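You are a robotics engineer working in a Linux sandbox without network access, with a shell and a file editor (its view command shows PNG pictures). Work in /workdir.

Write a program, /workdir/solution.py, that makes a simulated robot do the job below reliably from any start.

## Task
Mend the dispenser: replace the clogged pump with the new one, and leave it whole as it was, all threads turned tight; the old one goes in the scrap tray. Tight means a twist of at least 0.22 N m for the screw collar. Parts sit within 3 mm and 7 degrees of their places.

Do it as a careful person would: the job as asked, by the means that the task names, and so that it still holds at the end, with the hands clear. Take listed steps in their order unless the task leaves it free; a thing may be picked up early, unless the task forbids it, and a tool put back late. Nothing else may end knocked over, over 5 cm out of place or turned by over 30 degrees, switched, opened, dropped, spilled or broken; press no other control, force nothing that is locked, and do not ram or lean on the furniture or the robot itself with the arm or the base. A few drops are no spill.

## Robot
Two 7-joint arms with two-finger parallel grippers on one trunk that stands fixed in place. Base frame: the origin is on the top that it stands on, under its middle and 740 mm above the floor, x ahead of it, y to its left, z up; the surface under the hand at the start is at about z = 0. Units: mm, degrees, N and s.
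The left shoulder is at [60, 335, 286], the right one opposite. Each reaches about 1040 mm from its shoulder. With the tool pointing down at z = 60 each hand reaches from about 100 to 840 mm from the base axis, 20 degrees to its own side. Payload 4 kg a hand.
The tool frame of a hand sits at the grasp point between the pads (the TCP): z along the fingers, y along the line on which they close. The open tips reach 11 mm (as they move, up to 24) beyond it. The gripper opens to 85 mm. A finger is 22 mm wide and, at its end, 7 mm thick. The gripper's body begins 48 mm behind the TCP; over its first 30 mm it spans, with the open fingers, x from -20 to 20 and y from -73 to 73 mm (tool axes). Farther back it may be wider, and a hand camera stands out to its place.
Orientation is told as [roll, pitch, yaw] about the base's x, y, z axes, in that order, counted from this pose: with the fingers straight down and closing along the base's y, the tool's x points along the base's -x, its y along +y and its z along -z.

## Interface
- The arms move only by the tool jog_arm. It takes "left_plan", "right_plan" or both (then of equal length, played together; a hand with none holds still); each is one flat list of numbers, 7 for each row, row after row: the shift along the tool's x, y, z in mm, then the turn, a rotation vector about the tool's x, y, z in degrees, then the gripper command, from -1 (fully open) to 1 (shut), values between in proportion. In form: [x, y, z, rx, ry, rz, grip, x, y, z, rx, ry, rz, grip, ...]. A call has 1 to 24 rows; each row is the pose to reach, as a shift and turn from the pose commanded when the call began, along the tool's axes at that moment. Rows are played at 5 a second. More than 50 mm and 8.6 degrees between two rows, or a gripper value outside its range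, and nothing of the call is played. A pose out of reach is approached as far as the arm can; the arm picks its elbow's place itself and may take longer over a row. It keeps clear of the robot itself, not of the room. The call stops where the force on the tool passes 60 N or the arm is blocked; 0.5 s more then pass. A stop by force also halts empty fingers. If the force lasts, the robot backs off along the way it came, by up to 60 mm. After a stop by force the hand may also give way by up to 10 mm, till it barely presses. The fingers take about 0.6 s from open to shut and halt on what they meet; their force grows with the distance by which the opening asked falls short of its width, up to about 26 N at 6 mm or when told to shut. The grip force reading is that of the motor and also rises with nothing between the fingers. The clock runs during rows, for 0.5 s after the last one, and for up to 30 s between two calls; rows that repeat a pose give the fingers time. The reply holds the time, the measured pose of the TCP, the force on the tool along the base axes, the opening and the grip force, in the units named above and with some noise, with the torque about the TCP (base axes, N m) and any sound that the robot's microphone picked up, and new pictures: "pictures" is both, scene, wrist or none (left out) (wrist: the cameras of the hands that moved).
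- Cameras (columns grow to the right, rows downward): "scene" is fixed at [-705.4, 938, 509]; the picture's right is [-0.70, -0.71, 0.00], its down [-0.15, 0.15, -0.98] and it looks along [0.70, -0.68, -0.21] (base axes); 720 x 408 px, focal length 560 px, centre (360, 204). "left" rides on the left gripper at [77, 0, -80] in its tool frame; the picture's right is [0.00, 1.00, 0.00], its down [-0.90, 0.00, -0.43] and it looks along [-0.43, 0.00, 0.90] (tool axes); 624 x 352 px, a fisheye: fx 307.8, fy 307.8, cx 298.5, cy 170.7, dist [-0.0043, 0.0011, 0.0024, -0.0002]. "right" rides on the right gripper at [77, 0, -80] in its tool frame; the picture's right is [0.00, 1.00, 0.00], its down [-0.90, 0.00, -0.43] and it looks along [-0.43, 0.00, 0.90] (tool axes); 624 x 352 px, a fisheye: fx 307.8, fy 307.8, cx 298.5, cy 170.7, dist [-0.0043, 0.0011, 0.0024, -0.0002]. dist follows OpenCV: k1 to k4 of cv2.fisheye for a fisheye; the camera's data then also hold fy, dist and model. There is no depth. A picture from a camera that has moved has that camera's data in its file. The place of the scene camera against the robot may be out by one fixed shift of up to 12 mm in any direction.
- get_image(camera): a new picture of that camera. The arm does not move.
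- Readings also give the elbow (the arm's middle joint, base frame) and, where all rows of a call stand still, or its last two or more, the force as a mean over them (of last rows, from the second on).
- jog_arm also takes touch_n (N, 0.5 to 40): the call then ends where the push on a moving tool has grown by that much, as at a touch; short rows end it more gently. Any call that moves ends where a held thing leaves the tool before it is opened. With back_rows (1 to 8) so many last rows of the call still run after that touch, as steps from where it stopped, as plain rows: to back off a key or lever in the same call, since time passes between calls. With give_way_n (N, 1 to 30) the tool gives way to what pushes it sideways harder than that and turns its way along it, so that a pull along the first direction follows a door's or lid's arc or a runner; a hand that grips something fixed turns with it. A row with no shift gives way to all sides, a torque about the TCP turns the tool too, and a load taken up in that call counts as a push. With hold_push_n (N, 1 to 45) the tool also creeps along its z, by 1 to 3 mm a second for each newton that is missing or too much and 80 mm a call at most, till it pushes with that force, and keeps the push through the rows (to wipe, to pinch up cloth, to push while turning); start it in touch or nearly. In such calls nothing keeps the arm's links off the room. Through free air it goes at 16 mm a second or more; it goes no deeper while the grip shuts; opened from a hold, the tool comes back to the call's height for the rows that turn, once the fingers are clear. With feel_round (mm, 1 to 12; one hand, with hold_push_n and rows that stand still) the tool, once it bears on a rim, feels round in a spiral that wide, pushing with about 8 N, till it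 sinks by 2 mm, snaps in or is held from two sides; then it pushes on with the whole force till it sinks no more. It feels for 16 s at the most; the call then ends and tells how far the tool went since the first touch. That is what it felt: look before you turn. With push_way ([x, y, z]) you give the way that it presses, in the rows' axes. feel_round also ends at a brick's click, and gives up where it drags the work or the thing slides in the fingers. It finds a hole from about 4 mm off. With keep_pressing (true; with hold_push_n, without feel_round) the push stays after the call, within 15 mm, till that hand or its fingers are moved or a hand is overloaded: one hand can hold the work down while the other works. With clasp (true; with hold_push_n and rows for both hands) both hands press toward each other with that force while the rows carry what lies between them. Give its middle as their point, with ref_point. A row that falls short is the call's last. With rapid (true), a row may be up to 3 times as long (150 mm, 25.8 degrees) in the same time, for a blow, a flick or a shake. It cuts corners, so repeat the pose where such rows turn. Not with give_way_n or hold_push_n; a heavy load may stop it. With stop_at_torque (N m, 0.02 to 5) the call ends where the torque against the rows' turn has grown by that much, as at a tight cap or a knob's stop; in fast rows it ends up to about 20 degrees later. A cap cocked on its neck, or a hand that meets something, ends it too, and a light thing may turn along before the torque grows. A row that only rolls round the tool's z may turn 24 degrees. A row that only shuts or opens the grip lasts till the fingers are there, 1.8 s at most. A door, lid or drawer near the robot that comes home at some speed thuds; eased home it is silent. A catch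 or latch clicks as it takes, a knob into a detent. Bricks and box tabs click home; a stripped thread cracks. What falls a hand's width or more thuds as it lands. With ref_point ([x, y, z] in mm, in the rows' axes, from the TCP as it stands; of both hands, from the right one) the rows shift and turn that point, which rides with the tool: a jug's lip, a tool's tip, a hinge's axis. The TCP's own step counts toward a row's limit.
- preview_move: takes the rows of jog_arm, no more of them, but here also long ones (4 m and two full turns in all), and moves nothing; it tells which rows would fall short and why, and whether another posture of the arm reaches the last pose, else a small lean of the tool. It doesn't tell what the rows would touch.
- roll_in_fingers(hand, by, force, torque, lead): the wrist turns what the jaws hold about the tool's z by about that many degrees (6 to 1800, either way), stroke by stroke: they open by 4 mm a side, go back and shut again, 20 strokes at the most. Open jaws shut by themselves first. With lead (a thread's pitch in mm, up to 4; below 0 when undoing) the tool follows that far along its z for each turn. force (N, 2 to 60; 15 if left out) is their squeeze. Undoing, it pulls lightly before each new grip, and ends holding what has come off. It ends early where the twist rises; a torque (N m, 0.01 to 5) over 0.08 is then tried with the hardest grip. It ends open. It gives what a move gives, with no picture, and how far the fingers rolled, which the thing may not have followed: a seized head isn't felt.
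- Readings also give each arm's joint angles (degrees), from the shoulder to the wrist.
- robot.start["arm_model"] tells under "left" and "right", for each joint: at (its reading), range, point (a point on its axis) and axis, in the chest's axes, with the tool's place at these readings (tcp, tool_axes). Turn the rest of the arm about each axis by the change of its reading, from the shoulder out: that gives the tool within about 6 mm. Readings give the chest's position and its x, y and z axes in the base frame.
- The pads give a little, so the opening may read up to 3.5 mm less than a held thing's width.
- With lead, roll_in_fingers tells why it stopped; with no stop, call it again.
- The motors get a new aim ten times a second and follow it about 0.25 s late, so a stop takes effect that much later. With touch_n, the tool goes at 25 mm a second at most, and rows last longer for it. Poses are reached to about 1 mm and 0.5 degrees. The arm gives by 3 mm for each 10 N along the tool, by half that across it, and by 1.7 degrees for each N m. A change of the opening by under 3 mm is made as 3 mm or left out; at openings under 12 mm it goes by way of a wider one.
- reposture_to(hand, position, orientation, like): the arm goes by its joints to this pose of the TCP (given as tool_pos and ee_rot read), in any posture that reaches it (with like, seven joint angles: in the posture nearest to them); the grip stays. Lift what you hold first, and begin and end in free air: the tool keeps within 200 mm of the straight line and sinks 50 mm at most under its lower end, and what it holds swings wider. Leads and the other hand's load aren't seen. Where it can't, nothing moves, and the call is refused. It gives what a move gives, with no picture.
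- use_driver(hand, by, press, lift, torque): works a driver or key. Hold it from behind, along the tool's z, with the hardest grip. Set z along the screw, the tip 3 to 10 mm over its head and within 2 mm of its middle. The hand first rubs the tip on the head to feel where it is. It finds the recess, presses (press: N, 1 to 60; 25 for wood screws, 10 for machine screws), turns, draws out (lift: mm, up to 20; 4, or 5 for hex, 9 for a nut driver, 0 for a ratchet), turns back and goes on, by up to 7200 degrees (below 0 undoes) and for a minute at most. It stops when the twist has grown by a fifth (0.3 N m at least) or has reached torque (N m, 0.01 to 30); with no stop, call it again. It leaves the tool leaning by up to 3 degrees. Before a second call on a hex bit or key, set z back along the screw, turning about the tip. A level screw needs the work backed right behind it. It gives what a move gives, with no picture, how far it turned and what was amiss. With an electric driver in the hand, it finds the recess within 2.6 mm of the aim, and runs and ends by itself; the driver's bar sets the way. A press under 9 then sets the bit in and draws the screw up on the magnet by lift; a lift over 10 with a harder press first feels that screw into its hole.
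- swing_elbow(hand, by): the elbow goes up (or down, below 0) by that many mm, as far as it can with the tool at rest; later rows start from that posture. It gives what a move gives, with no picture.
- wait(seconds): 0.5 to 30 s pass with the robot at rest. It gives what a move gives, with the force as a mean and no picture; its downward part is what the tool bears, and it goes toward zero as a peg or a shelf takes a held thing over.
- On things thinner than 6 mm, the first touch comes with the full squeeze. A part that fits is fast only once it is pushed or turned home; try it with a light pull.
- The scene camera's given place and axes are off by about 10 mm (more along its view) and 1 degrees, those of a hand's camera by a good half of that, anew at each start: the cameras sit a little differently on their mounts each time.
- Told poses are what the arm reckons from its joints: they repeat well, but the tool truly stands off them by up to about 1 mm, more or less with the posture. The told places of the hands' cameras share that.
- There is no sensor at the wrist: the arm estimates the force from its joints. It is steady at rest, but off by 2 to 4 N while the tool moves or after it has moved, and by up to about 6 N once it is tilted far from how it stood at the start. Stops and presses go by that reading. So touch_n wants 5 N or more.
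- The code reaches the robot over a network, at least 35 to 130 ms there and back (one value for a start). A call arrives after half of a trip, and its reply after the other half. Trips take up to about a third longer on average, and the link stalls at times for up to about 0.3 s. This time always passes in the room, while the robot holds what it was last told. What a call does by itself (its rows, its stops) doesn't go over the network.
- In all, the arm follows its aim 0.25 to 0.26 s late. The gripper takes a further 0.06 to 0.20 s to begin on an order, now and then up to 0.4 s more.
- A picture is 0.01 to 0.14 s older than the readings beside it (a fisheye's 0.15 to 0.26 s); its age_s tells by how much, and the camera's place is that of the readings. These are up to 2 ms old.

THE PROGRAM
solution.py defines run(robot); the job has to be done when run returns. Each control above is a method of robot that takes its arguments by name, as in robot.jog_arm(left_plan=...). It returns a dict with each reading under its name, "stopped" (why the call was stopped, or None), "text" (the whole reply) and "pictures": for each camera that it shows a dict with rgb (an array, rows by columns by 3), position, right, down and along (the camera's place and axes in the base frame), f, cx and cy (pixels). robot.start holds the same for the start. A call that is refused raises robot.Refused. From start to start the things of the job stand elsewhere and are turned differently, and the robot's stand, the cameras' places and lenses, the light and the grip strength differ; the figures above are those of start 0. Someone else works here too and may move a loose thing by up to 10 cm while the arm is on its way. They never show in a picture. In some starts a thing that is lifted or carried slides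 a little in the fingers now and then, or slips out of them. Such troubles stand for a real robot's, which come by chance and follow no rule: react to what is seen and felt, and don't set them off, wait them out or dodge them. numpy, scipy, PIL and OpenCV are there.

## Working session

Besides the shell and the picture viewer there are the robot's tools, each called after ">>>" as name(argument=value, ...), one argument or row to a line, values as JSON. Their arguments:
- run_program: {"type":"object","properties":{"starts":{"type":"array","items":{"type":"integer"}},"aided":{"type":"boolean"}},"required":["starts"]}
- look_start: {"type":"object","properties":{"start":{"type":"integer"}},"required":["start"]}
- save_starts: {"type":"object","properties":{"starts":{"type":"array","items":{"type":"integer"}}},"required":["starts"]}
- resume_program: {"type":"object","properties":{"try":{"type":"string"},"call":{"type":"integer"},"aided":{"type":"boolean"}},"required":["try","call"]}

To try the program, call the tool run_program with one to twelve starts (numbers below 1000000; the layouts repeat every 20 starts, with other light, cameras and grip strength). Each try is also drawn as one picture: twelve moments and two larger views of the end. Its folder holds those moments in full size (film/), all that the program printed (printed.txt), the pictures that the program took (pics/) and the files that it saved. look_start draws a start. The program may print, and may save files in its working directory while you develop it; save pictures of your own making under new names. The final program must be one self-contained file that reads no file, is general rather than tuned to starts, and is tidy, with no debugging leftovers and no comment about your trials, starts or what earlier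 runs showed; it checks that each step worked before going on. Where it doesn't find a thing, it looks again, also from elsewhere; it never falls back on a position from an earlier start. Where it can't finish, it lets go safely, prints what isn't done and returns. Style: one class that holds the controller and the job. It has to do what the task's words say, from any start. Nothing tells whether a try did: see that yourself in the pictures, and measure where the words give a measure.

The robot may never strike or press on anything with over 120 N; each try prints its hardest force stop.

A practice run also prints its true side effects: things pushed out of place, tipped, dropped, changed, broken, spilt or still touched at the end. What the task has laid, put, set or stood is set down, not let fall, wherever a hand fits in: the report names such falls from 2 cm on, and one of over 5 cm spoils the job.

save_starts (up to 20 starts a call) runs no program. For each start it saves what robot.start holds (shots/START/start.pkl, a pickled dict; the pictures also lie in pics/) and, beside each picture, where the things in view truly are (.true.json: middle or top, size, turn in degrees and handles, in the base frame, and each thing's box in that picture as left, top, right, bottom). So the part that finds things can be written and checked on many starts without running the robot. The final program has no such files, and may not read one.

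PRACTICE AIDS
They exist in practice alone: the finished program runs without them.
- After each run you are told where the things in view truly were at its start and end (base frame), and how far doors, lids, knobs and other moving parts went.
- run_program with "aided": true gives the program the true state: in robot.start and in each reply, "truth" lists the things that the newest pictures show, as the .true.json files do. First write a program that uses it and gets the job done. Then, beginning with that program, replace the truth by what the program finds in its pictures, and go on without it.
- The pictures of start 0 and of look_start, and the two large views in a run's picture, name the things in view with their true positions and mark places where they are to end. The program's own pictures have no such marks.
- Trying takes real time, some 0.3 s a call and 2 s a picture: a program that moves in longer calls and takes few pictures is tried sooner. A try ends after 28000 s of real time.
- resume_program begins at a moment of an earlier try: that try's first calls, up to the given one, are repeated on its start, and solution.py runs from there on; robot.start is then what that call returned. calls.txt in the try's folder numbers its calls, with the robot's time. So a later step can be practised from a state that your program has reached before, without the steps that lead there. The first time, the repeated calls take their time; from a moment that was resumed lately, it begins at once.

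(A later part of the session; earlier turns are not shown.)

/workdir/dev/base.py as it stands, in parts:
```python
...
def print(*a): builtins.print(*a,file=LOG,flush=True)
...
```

View /workdir/runs/042_start126/film.png

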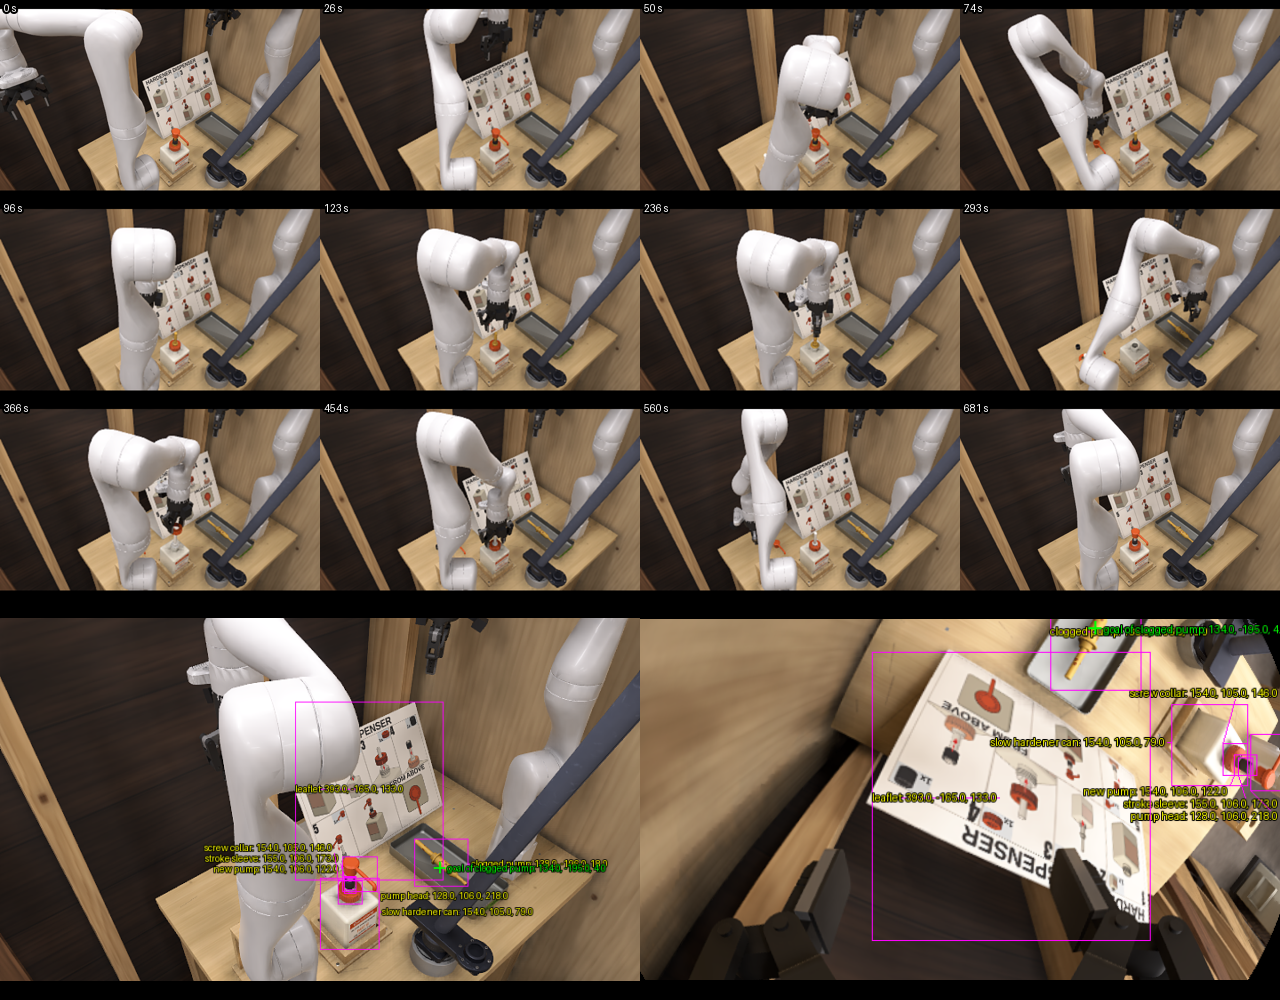

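```bash
cd /workdir && cmp solution.py dev/main_v31.py && echo identical && python -c "import ast;ast.parse(open('solution.py').read());print('parses')" && grep -nE "^class |^def |truth|open\(" solution.py
```

```text
identical
parses
18:def rotation(pose):
22:def turn(vector):
26:def turn_between(a, b):
30:def at(xy, z, yaw=0, roll=0, pitch=0):
34:def placed(points, pose):
38:def raised(pose, by):
42:def backed(pose, by):
46:def tilt(pose):
50:def apart(a, b):
54:def wrap(angle):
58:def ramp(value, zero, one):
62:def lathe(*profile):
67:def rod(radius, a, b):
73:def box(xs, ys, zs):
140:class DispenserRepair:
1216:def run(robot):
```

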